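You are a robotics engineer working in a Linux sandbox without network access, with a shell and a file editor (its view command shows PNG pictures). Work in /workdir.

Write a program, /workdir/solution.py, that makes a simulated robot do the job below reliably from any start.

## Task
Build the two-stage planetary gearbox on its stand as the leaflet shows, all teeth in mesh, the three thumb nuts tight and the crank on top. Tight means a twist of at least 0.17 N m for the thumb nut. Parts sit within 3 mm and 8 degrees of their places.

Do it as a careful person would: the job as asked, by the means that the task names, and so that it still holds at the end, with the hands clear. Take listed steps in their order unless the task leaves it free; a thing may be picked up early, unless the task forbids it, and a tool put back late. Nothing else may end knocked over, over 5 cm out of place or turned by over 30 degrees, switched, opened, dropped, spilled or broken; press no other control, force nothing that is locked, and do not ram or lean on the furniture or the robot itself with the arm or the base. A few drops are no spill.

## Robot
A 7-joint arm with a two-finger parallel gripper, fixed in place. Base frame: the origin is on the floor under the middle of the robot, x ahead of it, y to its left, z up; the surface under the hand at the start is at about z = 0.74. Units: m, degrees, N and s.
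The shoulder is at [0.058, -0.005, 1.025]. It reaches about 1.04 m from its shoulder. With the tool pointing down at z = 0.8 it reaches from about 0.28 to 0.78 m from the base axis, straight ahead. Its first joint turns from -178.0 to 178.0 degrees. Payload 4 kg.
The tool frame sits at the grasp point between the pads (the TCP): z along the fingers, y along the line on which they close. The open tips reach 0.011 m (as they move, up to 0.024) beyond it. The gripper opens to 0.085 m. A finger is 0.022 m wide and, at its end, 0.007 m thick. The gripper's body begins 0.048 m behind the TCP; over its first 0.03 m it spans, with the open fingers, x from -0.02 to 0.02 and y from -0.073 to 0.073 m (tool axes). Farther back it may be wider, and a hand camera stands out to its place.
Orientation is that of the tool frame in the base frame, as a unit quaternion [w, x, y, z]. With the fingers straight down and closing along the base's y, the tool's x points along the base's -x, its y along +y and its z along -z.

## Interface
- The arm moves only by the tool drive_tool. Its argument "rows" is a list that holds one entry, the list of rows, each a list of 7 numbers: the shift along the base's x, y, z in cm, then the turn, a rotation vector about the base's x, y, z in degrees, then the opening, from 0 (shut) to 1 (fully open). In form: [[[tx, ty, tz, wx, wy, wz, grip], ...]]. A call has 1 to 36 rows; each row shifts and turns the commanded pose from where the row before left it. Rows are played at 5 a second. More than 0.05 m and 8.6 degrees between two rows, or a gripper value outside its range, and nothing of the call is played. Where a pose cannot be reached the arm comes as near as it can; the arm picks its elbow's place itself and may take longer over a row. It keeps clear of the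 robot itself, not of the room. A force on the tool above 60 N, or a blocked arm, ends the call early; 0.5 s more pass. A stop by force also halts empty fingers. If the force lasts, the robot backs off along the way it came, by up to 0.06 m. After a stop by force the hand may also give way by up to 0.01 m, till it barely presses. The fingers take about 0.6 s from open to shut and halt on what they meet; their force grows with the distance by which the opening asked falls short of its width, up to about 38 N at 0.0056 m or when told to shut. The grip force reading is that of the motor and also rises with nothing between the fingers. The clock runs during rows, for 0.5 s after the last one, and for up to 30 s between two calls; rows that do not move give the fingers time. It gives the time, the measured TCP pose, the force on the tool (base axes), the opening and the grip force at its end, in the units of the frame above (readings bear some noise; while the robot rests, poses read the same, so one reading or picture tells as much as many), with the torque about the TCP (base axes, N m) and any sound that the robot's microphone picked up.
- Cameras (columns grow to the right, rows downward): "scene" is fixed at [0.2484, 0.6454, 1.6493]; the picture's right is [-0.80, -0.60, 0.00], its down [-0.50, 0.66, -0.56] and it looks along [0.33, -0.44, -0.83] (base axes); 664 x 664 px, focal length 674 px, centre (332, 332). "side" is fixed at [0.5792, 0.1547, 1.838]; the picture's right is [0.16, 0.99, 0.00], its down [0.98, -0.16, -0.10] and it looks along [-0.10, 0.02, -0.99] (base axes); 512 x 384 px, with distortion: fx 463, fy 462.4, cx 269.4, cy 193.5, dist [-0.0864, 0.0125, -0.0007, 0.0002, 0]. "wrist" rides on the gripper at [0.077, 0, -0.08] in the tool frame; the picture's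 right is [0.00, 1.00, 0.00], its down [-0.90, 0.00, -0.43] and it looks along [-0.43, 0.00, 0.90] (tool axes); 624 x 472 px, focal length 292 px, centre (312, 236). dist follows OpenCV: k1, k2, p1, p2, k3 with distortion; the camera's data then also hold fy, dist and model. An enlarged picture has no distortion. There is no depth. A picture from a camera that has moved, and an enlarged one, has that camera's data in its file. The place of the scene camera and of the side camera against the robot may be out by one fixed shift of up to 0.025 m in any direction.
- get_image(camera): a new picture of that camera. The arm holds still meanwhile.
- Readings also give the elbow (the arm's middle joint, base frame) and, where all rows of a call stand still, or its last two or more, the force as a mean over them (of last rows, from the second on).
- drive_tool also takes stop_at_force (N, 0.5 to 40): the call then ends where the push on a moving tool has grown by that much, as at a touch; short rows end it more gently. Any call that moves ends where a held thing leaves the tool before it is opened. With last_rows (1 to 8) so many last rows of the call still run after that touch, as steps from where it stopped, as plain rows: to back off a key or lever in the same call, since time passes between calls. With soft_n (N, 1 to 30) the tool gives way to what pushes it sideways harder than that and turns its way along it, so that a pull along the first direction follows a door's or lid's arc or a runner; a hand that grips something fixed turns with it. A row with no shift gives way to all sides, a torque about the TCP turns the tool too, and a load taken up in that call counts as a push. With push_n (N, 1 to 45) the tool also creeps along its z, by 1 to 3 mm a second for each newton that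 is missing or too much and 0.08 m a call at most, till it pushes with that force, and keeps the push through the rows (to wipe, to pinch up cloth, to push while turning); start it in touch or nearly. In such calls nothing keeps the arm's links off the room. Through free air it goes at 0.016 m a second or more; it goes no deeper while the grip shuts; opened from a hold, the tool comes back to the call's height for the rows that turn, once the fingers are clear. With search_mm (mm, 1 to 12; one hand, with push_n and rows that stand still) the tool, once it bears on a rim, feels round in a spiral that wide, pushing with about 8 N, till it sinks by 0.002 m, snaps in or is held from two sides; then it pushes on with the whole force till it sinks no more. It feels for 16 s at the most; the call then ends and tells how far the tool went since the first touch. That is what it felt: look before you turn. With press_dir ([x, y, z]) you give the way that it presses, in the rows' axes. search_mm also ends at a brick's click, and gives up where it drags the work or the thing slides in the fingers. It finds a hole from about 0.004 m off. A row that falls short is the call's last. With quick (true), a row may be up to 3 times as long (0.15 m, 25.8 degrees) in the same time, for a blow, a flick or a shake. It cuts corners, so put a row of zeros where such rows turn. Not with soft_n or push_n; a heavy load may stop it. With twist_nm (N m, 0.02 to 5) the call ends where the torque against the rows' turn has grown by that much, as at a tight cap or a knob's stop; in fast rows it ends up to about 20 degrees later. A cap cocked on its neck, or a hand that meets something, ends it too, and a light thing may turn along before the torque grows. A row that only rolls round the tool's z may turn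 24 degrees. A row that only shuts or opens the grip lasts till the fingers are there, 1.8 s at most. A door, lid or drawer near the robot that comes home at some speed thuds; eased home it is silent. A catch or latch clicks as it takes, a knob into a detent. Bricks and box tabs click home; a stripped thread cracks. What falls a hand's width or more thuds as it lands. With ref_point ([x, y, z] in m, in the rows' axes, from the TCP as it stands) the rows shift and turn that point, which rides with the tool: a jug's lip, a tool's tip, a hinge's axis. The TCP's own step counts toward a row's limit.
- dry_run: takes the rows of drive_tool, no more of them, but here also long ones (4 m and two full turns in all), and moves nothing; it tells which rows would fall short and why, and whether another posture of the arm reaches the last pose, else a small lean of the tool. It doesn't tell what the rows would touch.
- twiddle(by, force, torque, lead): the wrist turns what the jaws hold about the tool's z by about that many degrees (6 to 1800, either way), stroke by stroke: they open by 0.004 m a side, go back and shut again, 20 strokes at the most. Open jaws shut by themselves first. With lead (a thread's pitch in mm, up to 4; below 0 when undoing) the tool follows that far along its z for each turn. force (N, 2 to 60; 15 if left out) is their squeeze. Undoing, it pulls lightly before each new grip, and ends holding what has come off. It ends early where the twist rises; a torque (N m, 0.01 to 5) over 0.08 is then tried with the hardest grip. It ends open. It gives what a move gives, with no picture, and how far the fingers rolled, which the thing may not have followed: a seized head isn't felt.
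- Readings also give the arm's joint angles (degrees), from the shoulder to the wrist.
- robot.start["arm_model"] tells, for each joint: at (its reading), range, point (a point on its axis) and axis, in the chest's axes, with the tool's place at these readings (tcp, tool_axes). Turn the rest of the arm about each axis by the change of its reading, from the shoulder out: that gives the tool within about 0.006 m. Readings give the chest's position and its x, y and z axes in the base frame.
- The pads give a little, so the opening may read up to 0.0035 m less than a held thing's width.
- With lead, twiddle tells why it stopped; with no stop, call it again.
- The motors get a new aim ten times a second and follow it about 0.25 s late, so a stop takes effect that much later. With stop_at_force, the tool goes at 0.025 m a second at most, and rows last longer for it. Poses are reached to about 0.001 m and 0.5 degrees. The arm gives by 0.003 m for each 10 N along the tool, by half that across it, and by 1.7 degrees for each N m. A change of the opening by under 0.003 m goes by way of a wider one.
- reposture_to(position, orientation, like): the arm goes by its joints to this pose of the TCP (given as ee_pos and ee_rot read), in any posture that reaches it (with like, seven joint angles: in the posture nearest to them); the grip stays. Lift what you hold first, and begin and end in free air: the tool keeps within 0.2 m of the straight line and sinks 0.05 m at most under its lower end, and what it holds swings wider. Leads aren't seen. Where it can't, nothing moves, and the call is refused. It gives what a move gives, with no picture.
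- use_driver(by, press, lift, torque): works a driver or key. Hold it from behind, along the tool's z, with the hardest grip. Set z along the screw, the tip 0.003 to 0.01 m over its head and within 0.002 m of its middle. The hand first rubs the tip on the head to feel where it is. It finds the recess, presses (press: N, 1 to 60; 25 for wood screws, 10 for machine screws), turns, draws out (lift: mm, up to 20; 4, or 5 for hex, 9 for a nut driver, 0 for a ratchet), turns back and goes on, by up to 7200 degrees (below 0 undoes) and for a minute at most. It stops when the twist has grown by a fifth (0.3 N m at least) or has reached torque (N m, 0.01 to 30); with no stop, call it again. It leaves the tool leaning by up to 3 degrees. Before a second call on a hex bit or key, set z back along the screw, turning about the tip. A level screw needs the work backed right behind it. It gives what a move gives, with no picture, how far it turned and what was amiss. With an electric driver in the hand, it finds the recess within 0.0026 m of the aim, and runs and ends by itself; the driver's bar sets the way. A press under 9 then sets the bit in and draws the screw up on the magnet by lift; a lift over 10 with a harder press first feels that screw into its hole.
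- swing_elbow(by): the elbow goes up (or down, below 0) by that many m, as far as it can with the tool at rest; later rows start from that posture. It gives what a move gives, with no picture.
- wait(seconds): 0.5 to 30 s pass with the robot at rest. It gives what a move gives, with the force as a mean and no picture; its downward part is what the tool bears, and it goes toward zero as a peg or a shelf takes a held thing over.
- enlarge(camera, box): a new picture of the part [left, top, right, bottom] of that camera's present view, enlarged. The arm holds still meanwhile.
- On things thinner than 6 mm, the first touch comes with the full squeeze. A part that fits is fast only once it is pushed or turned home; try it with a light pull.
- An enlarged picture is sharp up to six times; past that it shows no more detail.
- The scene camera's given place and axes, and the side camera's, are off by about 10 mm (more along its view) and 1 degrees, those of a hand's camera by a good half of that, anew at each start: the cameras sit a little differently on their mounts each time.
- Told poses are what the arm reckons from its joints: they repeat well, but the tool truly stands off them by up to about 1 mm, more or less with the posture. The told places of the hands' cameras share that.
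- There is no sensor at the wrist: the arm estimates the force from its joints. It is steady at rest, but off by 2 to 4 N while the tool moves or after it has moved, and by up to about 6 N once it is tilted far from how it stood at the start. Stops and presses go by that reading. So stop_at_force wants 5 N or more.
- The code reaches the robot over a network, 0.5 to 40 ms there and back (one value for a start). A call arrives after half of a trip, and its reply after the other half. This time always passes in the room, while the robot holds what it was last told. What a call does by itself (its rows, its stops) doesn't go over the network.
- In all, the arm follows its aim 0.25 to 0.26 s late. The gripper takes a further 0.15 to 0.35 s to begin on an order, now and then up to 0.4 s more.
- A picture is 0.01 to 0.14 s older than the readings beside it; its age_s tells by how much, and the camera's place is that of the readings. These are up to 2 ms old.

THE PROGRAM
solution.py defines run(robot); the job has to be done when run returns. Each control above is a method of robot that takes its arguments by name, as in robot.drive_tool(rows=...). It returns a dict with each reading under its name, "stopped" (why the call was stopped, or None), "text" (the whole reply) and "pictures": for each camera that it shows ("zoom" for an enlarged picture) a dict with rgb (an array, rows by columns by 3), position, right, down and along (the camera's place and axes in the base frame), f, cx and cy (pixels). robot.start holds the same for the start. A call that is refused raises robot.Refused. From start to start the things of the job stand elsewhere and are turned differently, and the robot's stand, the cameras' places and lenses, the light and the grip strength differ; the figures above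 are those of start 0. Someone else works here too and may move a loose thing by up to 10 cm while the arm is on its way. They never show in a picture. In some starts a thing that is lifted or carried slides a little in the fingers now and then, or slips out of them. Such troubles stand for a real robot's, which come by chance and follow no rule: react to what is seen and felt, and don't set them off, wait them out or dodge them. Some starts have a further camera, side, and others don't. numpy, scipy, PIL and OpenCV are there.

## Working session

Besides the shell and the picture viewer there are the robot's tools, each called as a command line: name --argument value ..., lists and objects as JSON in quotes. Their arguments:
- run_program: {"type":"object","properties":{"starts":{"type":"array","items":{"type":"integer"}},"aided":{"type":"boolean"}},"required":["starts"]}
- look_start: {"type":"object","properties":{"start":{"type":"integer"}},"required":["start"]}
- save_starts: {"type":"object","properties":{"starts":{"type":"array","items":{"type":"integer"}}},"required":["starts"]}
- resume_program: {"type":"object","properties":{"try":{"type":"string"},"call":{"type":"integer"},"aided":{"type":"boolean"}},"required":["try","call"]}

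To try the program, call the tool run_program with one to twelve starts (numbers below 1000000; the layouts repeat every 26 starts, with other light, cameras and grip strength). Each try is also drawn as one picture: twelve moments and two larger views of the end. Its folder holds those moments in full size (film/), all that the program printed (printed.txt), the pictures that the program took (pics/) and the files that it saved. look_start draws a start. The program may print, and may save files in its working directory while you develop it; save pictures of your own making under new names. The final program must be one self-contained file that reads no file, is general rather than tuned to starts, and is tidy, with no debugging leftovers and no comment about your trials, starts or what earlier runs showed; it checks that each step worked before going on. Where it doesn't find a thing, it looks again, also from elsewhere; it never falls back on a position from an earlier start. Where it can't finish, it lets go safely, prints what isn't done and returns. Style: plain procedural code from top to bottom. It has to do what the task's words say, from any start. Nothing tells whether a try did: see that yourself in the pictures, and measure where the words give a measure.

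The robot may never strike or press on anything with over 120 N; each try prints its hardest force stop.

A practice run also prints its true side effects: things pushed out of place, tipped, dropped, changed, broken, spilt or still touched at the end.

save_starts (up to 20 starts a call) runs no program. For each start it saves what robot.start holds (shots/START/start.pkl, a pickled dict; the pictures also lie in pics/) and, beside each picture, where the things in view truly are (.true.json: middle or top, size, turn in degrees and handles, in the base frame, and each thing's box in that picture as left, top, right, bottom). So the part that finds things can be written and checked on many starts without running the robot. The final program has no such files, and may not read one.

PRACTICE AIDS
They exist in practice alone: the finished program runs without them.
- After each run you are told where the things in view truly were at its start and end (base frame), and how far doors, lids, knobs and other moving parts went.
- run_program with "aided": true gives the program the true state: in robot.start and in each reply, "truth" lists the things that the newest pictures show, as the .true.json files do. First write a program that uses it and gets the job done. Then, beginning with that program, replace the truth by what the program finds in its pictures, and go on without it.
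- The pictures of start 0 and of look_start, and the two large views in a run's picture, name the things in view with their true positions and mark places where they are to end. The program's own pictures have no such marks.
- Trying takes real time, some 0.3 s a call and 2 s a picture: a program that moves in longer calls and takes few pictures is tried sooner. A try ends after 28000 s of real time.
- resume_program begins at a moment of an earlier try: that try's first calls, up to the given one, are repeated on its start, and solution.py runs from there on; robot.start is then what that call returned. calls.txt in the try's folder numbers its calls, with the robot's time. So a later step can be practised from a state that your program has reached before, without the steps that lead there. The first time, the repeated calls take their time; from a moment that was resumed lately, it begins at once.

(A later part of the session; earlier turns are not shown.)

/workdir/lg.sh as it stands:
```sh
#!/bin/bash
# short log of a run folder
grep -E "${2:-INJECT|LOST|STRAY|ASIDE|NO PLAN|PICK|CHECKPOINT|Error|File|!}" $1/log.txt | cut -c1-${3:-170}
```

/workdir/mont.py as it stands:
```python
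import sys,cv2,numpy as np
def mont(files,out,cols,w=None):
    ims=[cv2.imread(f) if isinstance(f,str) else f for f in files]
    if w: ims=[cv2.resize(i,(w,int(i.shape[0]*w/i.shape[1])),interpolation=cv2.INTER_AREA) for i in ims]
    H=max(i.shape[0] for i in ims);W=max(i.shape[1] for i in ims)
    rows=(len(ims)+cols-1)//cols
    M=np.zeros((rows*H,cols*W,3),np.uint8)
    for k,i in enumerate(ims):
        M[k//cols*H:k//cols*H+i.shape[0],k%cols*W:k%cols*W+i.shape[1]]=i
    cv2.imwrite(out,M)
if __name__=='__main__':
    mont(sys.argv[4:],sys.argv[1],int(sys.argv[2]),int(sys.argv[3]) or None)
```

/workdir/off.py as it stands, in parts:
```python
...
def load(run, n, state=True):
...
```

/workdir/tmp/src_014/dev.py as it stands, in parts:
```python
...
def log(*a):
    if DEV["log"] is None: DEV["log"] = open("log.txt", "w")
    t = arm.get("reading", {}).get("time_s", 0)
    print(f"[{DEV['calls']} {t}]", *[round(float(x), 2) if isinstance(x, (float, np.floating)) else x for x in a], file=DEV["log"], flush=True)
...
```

```bash
cd /workdir && echo == 55; awk -F'[][ ]' '$2>=638' runs/014_start55/log.txt | grep -vE "travel|fit base|stand off" | cut -c1-250 | head -22; echo == 53; grep -E "INJECT|LOST|STRAY|GONE|survey|PICK carrier" runs/014_start53/log.txt | head -9 | cut -c1-150; grep -E "fit spot carrier" runs/014_start53/log.txt | head -5 | cut -c1-150; echo == 63; grep -E "survey|GONE|fit spot nut|INJECT|NO PLAN" runs/014_start63/log.txt | head -24| cut -c1-150
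```

```text
== 55
[638 1283.7]   fit built sun 0.86 [564.03 -29.48 801.35] yaw 118.55 lean [-0.03  0.16]
[638 1283.7] SEATED sun 0.86 [ 0.43 -0.14  0.92] lean 0.16
[638 1283.7]   fit follow sun 0.86 [564.03 -29.48 801.36] yaw 118.56 lean [-0.03  0.19]
[638 1283.7]    turned -1.49
[638 1283.7] CHECKPOINT sun real 1661 cpu 286
[638 1283.7] PICK nut [   3.64 -176.46  -22.9 ] tipped 0 hand [0. 0.] width 24.5 room 34.82 cost 0.18
[640 1287.0]   fit close nut 0.03 [ 566.94 -200.85  739.92] yaw -14.17 lean [ 0. -0.]
[640 1287.0]    moved [-0.46  4.94 -0.  ]
[648 1303.7]   fit spot spacer 0.56 [ 684.67 -561.57  739.97] yaw -1.83 lean [ 0. -0.]
[650 1306.9]   fit spot spacer 0.51 [ 342.13 -318.29  739.92] yaw -1.2 lean [-0.01 -0.  ]
[654 1315.8]   fit spot spacer 0.51 [480.59  81.26 739.89] yaw -4.45 lean [-0.    0.01]
[656 1320.5]   fit spot spacer 0.52 [341.97 272.76 740.03] yaw 0.19 lean [-0.03 -0.  ]
[660 1328.0]   fit spot spacer 0.53 [478.97  71.49 739.89] yaw -3.8 lean [0.01 0.  ]
[668 1346.5]   fit spot spacer 0.53 [461.44 -50.3  739.9 ] yaw 1.25 lean [-0.02  0.  ]
[670 1351.8]   fit spot carrier 0.52 [537.72  12.02 757.93] yaw 0.08 lean [0.   0.01]
[670 1351.8]   fit spot spacer 0.54 [341.48 -64.21 739.94] yaw -1.98 lean [ 0.   -0.01]
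[670 1351.8]   fit spot spacer 0.71 [341.51 -37.25 739.94] yaw 1.19 lean [-0.01 -0.  ]
[672 1356.8]   fit spot spacer 0.56 [ 478.8  -130.72  739.97] yaw -0.55 lean [-0.01 -0.03]
[676 1364.5]   fit spot spacer 0.77 [ 652.14 -125.89  758.28] yaw 6.8 lean [-0. -0.]
[676 1364.5]   fit spot spacer 0.77 [ 652.14 -125.89  758.28] yaw 6.8 lean [-0. -0.]
[676 1364.5]   fit spot spacer 0.77 [ 652.14 -125.89  758.28] yaw 6.8 lean [-0. -0.]
[676 1364.5]   fit spot spacer 0.77 [ 652.14 -125.89  758.28] yaw 6.8 lean [-0. -0.]
== 53
[36 75.1] survey {'carrier': 2, 'ring': 2, 'planet': 6, 'sun': 2, 'spacer': 3, 'nut': 3, 'crank': 1}
[36 75.1] CHECKPOINT survey real 148 cpu 31
[36 75.1] PICK carrier [-159.56  203.84  -22.9 ] tipped 0 hand [0. 0.] width 14 room 30.85 cost 0.75
[130 235.3] INJECT sun radius [ -5.01 -13.92  93.26]
[131 241.2] LOST sun 0.0 [ -4.94 -13.12  93.12]
[141 260.6] STRAY sun 0.68 [  -3.93 -192.73  -22.74] tipped 0.24
[215 402.3] STRAY carrier 0.3 [54.59 43.1  68.7 ] tipped 52.18
[223 423.0] STRAY carrier 0.27 [  -5.55 -190.32    5.69] tipped 137.42
[231 446.8] STRAY carrier 0.31 [-0.14 -0.13 38.75] tipped 3.03
[26 50.0]   fit spot carrier 0.9 [424.94 132.25 739.42] yaw 31.65 lean [0.01 0.05]
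[30 60.0]   fit spot carrier 0.87 [164.69 411.06 739.57] yaw 5.61 lean [0.   0.02]
[133 242.8]   fit spot carrier 0.69 [421.1  378.27 757.96] yaw -14.76 lean [-0.01  0.01]
== 63
[22 38.1]   fit spot nut 0.91 [403.55 271.68 740.09] yaw 3.54 lean [0.01 0.01]
[28 52.0]   fit spot nut 0.94 [398.21 334.67 740.07] yaw 5.12 lean [ 0.01 -0.01]
[28 52.0]   fit spot nut 0.87 [353.98 180.45 739.77] yaw -1.93 lean [0.01 0.01]
[52 105.8] survey {'carrier': 2, 'ring': 2, 'planet': 6, 'sun': 2, 'spacer': 4, 'nut': 3, 'crank': 1}
[52 105.8] CHECKPOINT survey real 203 cpu 47
[364 648.5] INJECT sun radius [-36.28 122.83  71.85]
[367 654.6]   fit spot nut 0.54 [552.7  563.29 740.38] yaw 1.35 lean [0.01 0.01]
[391 703.6]   fit spot nut 0.87 [506.34 505.64 740.22] yaw 2.75 lean [-0.01  0.03]
[417 765.8] INJECT sun radius [-0.08 35.08 86.9 ]
[420 772.3]   fit spot nut 0.67 [503.56 290.8  758.44] yaw 13.06 lean [-0.01  0.01]
[444 836.3]   fit spot nut 0.8 [380.9  398.14 740.42] yaw 5.7 lean [-0.02 -0.01]
[446 843.8] GONE nut [506.34 505.64 740.35]
[495 952.5] NO PLAN nut 1
[497 965.2] GONE nut [380.9  398.14 740.35]
```

```bash
cd /workdir && python3 - <<'E'
import re,numpy as np,glob
import matplotlib; matplotlib.use('Agg'); import matplotlib.pyplot as P
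E
python3 - <<'E'
import re,numpy as np,glob,cv2
runs=['014_start54','014_start61','014_start56','014_start57','012_start7','014_start55']
im=np.full((len(runs)*190,1500,3),255,np.uint8)
for i,r in enumerate(runs):
    Q=np.array([eval(l[l.rindex('['):]) for l in open(f'/workdir/runs/{r}/trace.txt')])
    y0=i*190+95
    cv2.line(im,(0,y0),(1500,y0),(200,200,200)); cv2.line(im,(0,y0+94),(1500,y0+94),(0,0,0))
    cv2.putText(im,r,(1300,y0-70),0,0.5,(0,0,0))
    for j,c in ((0,(0,0,255)),(1,(0,160,0)),(2,(255,0,0)),(5,(200,0,200))):
        cv2.polylines(im,[np.int32(np.c_[np.arange(len(Q))*3,y0-Q[:,j]/2])],False,c)
cv2.imwrite('/workdir/tmp/m.png',im)
E
```

```text
Traceback (most recent call last):
  File "<stdin>", line 2, in <module>
ModuleNotFoundError: No module named 'matplotlib'
```

View /workdir/tmp/m.png

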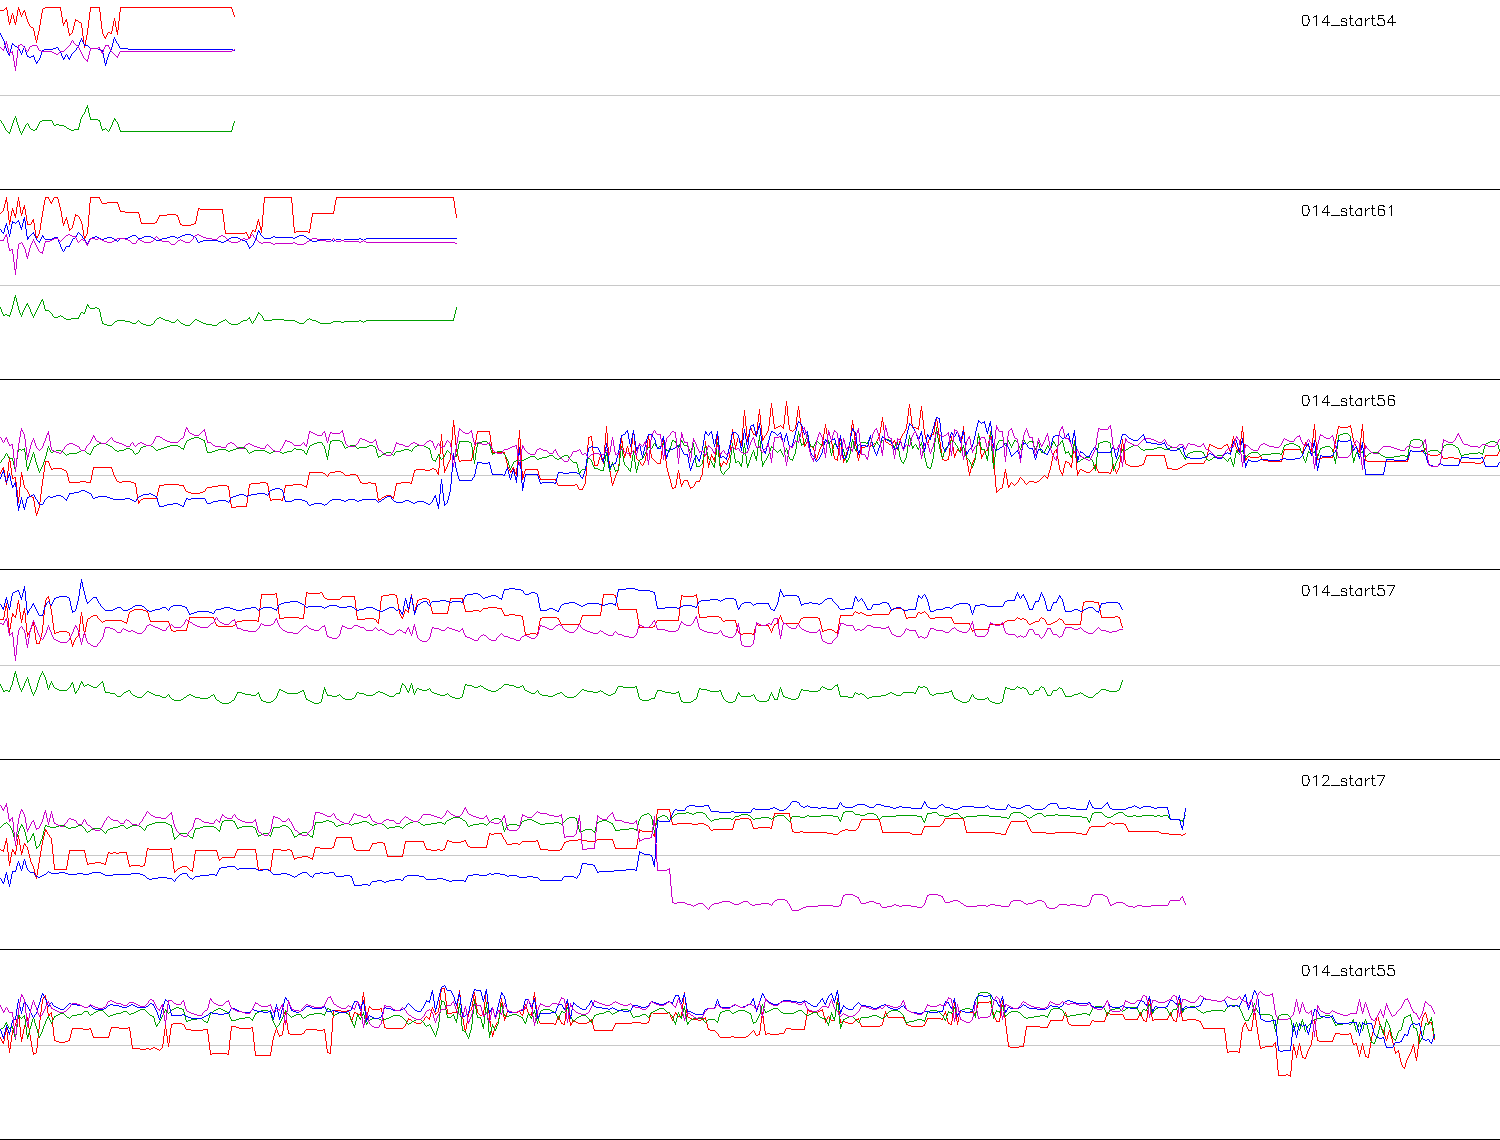

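```bash
cd /workdir && grep -hoE "out of reach[^;]*;" runs/01[234]_start*/log.txt | sed -E 's/.*row [0-9]+: //' | sort | uniq -c; grep -c "out of reach" runs/01[24]_start*/log.txt | grep -v ":0" | tr '\n' ' '; python3 - <<'E'
import pickle,glob
for s in range(13):
    d=pickle.load(open(f'shots/{s}/start.pkl','rb')); print(s,d['joint angles'],d['ee_pos'])
print(d['arm_model']['range'])
E
ls runs/014_start55/pics | tail -3; python3 mont.py tmp/m.png 4 460 runs/014_start55/f0640_*close*.jpg $(ls runs/014_start55/f0676_*spot*.jpg | head -1) $(ls runs/014_start53/f0141_*stray*.jpg | head -1) $(ls runs/014_start53/f0133_*spot_carrier*.jpg | head -1) $(ls runs/014_start52/f010[37]_*stray*.jpg | head -2) $(ls runs/014_start59/f061[04]_*stray*.jpg | head -2) $(ls runs/014_start63/f0391_*spot_nut*.jpg runs/014_start63/f0444_*spot_nut*.jpg runs/014_start63/f0420_*spot_nut*.jpg) $(ls runs/014_start55/f0670_*spot_spacer*.jpg | tail -1)
```

```text
    107 joint 1 at its end (1 is at the shoulder);
     49 joint 7 at its end (1 is at the shoulder);
      6 the arm would meet the robot's body;
runs/012_start7/log.txt:49 runs/014_start53/log.txt:6 runs/014_start54/log.txt:49 runs/014_start61/log.txt:58 0 [-23.9, 19.0, -58.2, 92.5, 16.4, 77.8, 143.6] [0.4204, 0.1271, 1.05]
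1 [86.7, 20.5, -1.0, 82.8, 0.3, 76.7, 92.3] [0.079, 0.453, 1.0373]
2 [41.1, 16.4, -4.6, 83.7, 1.3, 80.0, 134.3] [0.3636, 0.3, 1.0646]
3 [-13.5, 19.4, 26.0, 82.8, -8.5, 79.8, -140.3] [0.4392, -0.2313, 1.0545]
4 [-3.9, 13.7, 25.4, 89.5, -5.9, 78.2, -150.1] [0.4309, -0.1605, 1.0584]
5 [-72.2, 18.5, 0.6, 85.8, -0.2, 75.6, -107.2] [0.1926, -0.4181, 1.0366]
6 [-30.1, 24.9, -64.4, 89.9, 22.7, 79.7, 143.6] [0.4494, 0.0943, 1.0449]
7 [-50.4, 36.0, -90.9, 85.2, 35.9, 94.4, 142.4] [0.45, 0.0017, 1.0876]
8 [-10.1, 16.1, -40.3, 79.0, 10.3, 88.7, 150.6] [0.4398, 0.1333, 1.1145]
9 [13.6, 12.3, 27.9, 83.3, -5.7, 85.9, -165.8] [0.4568, -0.0541, 1.1024]
10 [41.1, 14.9, -4.6, 86.6, 1.2, 78.5, 134.2] [0.3544, 0.2926, 1.0598]
11 [-25.5, 36.0, -65.4, 78.0, 32.3, 86.0, 142.5] [0.52, 0.0829, 1.0403]
12 [58.7, 14.9, 4.2, 78.6, -1.1, 86.4, 125.5] [0.2979, 0.3502, 1.1026]
[[-175.0, 175.0], [-126.0, 126.0], [-175.0, 175.0], [2.0, 145.0], [-175.0, 175.0], [-117.0, 117.0], [-175.0, 175.0]]
750_zoom.png
752_zoom.json
752_zoom.png
```

View /workdir/tmp/m.png

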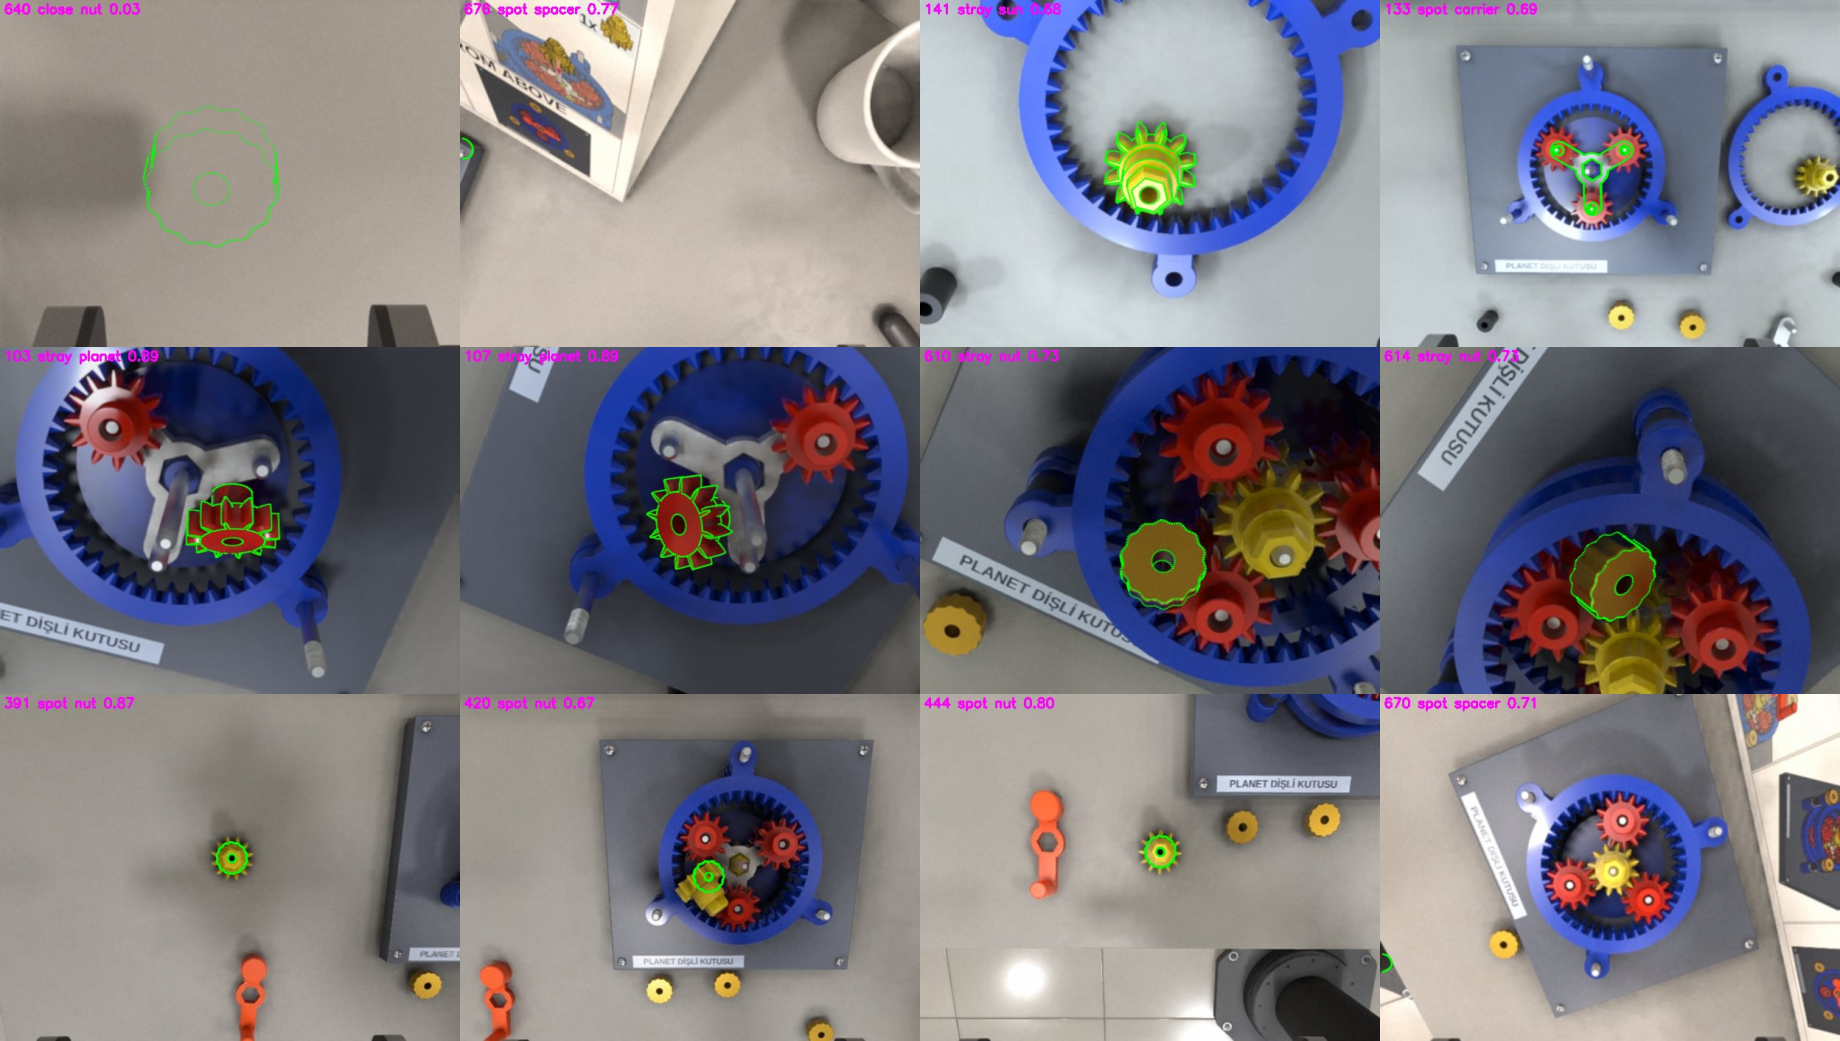

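```bash
cd /workdir && export OMP_NUM_THREADS=1 OPENBLAS_NUM_THREADS=1; for s in 53 55 56 57 59 62 63; do echo == $s; ./lg.sh runs/014_start$s "INJECT|LOST|STRAY|ASIDE|NO PLAN|PICK.*tipped ([5-9]|[0-9][0-9]+) " 140 | python3 -c "
import sys,re
out=[]
for l in sys.stdin:
    w=l.replace('[',' ').replace(']',' ').split(); n=w[0]; t=w[2]
    if t=='INJECT': out.append('\n%s INJ %s'%(n,w[3]))
    elif t=='LOST' and not (out and 'INJ' in out[-1]): out.append('\n%s LOST %s'%(n,w[3]))
    elif t=='STRAY': out.append('S%s(%d,%d,%d)t%d'%(w[4],*[float(x) for x in (w[5],w[6],w[7],w[9])]) if float(w[4])>0.55 else 's%s'%w[4])
    elif t=='PICK': out.append('P(w%s r%s)'%(w[w.index('width')+1],w[w.index('room')+1]))
    elif t=='ASIDE': out.append('A')
    elif t=='NO': out.append('NOPLAN@'+n)
print(' '.join(out)[:1500])"; done
```

```text
== 53

130 INJ sun S0.68(-3,-192,-22)t0 NOPLAN@205 s0.3 s0.27 s0.31 s0.18 s0.36 s0.32 s0.29 s0.13 s0.36 s0.43 s0.28 s0.21 s0.2 s0.23 s0.47 s0.23 s0.16 s0.23 s0.2 s0.27 s0.31 s0.36 s0.44 s0.12 s0.27 s0.2 s0.33 s0.18 s0.42 s0.13 s0.23 s0.37 s0.19 s0.22 s0.27 s0.3 s0.13 s0.23 s0.48 s0.24 s0.23 s0.25 s0.4 s0.22 s0.22 s0.21 s0.32
== 55

76 INJ planet S0.79(-91,-309,-23)t0 
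128 INJ planet S0.81(-6,-98,-3)t0 
165 LOST sun S0.83(-33,225,-16)t23 P(w14 r23.5) 
199 INJ spacer s0.15 s0.35 s0.23 s0.18 S0.8(-117,20,-22)t0 
254 INJ spacer S0.73(-40,224,-22)t0 
271 INJ spacer S0.77(93,227,-23)t0 
322 INJ spacer S0.68(-83,121,-22)t0 
338 INJ spacer A 
358 INJ spacer S0.78(-32,-125,-22)t0 
392 INJ carrier S0.92(-117,28,-22)t0 
443 INJ planet S0.86(84,191,-3)t134 P(w33.3 r22.24) A S0.79(59,209,-22)t0 A 
531 INJ planet S0.8(74,314,-23)t0 
548 LOST planet S0.8(78,320,-23)t0 
581 INJ sun S0.81(2,-36,63)t107 P(w33.3 r6.98) A S0.74(3,-176,-22)t0
== 56
A 
188 INJ spacer s0.15 S0.81(-164,318,-15)t89 P(w15 r21.97) A 
227 INJ spacer S0.62(-53,8,18)t0 
259 INJ carrier s0.15 s0.21 s0.2 s0.16 s0.07 s0.15 s0.28 s0.22 s0.25 s0.11 s0.14 s0.29 s0.18 s0.15 s0.1 s0.19 s0.29 s0.15 s0.15 s0.15 s0.36 s0.17 s0.18 s0.19 s0.11 s0.2 s0.2 s0.25 s0.27 s0.12 s0.3 s0.21 s0.25 s0.25 S0.77(-111,-225,0)t89 P(w14 r55.0) A S0.92(-114,-225,-22)t0 
652 INJ planet S0.74(-18,97,-3)t0 
685 INJ planet S0.65(-50,143,-5)t90 P(w33.3 r6.42) A S0.72(-43,163,-22)t0 A A 
788 INJ sun S0.73(24,239,-22)t0 A A A 
904 INJ nut S0.76(-99,57,-17)t37 P(w24.5 r7.06) A
== 57
S0.95(-168,-331,-22)t0 A 
179 INJ spacer S0.74(-21,138,-23)t0 A 
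335 INJ sun S0.73(12,-335,-23)t0 A
== 59

82 INJ planet S0.84(35,-99,14)t134 P(w33.3 r4.76) A S0.88(44,-136,-3)t179 P(w33.3 r11.69) A S0.8(47,-171,-5)t90 P(w33.3 r17.04) A S0.82(45,-161,-23)t0 
190 INJ planet S0.74(-142,-93,-23)t0 
209 LOST planet S0.8(-71,-158,-22)t0 
276 INJ spacer S0.83(-149,-108,-22)t0 
342 LOST carrier S0.94(-101,150,-22)t0 
359 INJ carrier S0.96(-16,45,21)t13 P(w14 r5.88) A A A 
488 INJ planet S0.76(182,311,-23)t1 A 
520 INJ planet S0.84(23,235,-4)t132 P(w33.3 r28.21) A 
540 LOST planet S0.81(-80,322,-22)t0 A 
603 INJ nut S0.73(-29,19,44)t38 NOPLAN@614 S0.64(-29,19,44)t38 NOPLAN@624 S0.8(-30,19,44)t39 NOPLAN@634 S0.69(-29,19,44)t37 NOPLAN@644 S0.7(-29,19,44)t38 NOPLAN@654 S0.69(-29,19,44)t37 NOPLAN@664 S0.77(-29,19,44)t39 NOPLAN@674 S0.63(-29,19,44)t38 NOPLAN@684 S0.74(-29,19,44)t39 NOPLAN@694 S0.71(-29,19,44)t38 NOPLAN@704
== 62

175 INJ spacer A A A 
289 INJ planet S0.74(-68,98,-3)t0 A A 
364 INJ sun S0.8(-25,-229,-22)t0 S0.82(-182,9,-22)t0 
500 INJ crank S0.87(-65,302,-8)t104 P(w13 r27.22) A S0.8(-46,255,-22)t0 
541 INJ crank S0.79(-52,254,-22)t0
== 63

148 LOST sun S0.75(0,0,8)t0 A A A A 
364 INJ sun S0.81(37,310,-3)t119 P(w33.3 r24.05) A S0.72(-5,235,-22)t0 
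417 INJ sun S0.7(-6,31,50)t75 P(w20 r1.29) A S0.71(-132,129,-23)t0 NOPLAN@495 s0.44 s0.32
```

```bash
cd /workdir && python3 - <<'E'
import glob,re
for f in sorted(glob.glob('runs/014_start*/log.txt')):
    L=open(f).read().split('\n')
    for i,l in enumerate(L):
        if 'ASIDE' in l:
            j=max(k for k in range(i) if 'PICK' in L[k])
            seg=L[j:i]
            p=L[j]
            if 'hand [0. 0.]' in p or 'hand [ 0. -0.]' in p or 'hand [-0.  0.]' in p or any('PLACE' in x for x in seg):
                print(f[14:16],re.sub(r' +',' ',p)[:90])
                for x in seg:
                    if any(t in x for t in ('gripped','in hand','free',' down ','PLACE')): print('       ',re.sub(r' +',' ',x)[:130])
E
```

```text
55 [333 665.9] PICK spacer [-83.75 121.37 -22.9 ] tipped 0 hand [0. 0.] width 15 room 7.11 co
        [338 678.0] gripped 14.7 [0.6, -0.1, -0.6]
        [339 680.7] PLACE spacer room 5.86 roll 70.21 heading 60.13
        [343 685.7] free 0.9 [-0.55 1.17 -5.2 ] [ 0.22 0.85 -0.27]
        [343 685.7] in hand [-0.55 1.17 -5.2 ] [ 0.22 0.85 -0.27]
56 [843 1994.4] PICK nut [-181.73 51.87 -22.9 ] tipped 0 hand [0. 0.] width 24.5 room 33.72 c
        [849 2003.3] gripped 24.8 [-2.9, 0.2, -1.0]
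        [850 2005.2] PLACE nut room 7.01 roll -75.09 heading -59.86
        [852 2007.7] free 0.84 [-1.38 -1.05 -0.56] [-0.82 3.35 0.74]
        [852 2007.7] in hand [-1.38 -1.05 -0.56] [-0.82 3.35 0.74]
56 [861 2023.4] PICK nut [-121.9 58.23 -22.9 ] tipped 0 hand [0. 0.] width 24.5 room 8.05 cos
        [866 2030.4] gripped 24.4 [-2.6, -0.2, -2.3]
        [867 2032.3] PLACE nut room 7.32 roll -75.5 heading -60.17
        [871 2037.1] free 0.86 [-0.99 -0.66 -0.56] [-0.33 3.33 0.07]
        [871 2037.1] in hand [-0.99 -0.66 -0.56] [-0.33 3.33 0.07]
56 [880 2053.2] PICK nut [-29.92 165.4 -22.9 ] tipped 0 hand [0. 0.] width 24.5 room 29.3 cos
        [885 2060.2] gripped 24.8 [-1.8, 2.6, -0.3]
        [886 2062.2] PLACE nut room 7.25 roll -75.43 heading -60.09
        [888 2065.4] free 0.82 [-1.49 -0.73 -0.43] [1.14 3.72 0.54]
        [888 2065.4] in hand [-1.49 -0.73 -0.43] [1.14 3.72 0.54]
59 [384 778.4] PICK ring [ 27.59 171.04 -22.9 ] tipped 0 hand [0. 0.] width 14.6 room 30.88 c
        [391 790.1] gripped 14.8 [0.0, 0.2, 1.8]
        [392 792.0] PLACE ring room 3.23 roll 94.07 heading 119.76
        [396 797.6] free 0.91 [-0.36 -0.67 -4.35] [ 1.09 -0.25 -0.26]
        [396 797.6] in hand [-0.36 -0.67 -4.35] [ 1.09 -0.25 -0.26]
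62 [169 297.9] PICK spacer [ -32.39 -114.66 -22.9 ] tipped 0 hand [0. 0.] width 15 room 3.25 
        [175 306.2] gripped 14.7 [0.3, 1.6, 2.2]
        [176 309.6] PLACE spacer room 6.07 roll -55.29 heading -89.73
        [180 313.4] free 0.86 [-0.32 -1.56 -5.01] [-1.16 -0.46 0.03]
        [180 313.4] in hand [-0.32 -1.56 -5.01] [-1.16 -0.46 0.03]
63 [240 442.7] PICK planet [ 223.1 -253.29 -22.9 ] tipped 0 hand [0. 0.] width 15 room 3.52 c
        [247 458.9] gripped 14.5 [-0.2, 2.5, 0.3]
        [248 460.9] PLACE planet room 3.68 roll 13.06 heading 45.08
        [253 476.7] free 0.89 [-1.74 1.65 1.08] [1.2 0.43 0.36]
        [253 476.7] in hand [-2.28 1.52 0.11] [ 0.47 -0.07 0.68]
        [256 482.3] down [ 0.06 -0.26 7.86] [-0.14 0.02 -0.08] [-1.3, 1.3, -0.1] [-0.53, 0.09, 0.1]
        [258 483.9] free 0.92 [2.09 0.09 1.66] [-0.24 -7.59 8.68]
        [258 483.9] in hand [2.09 0.09 1.66] [-0.24 -7.59 8.68]
```

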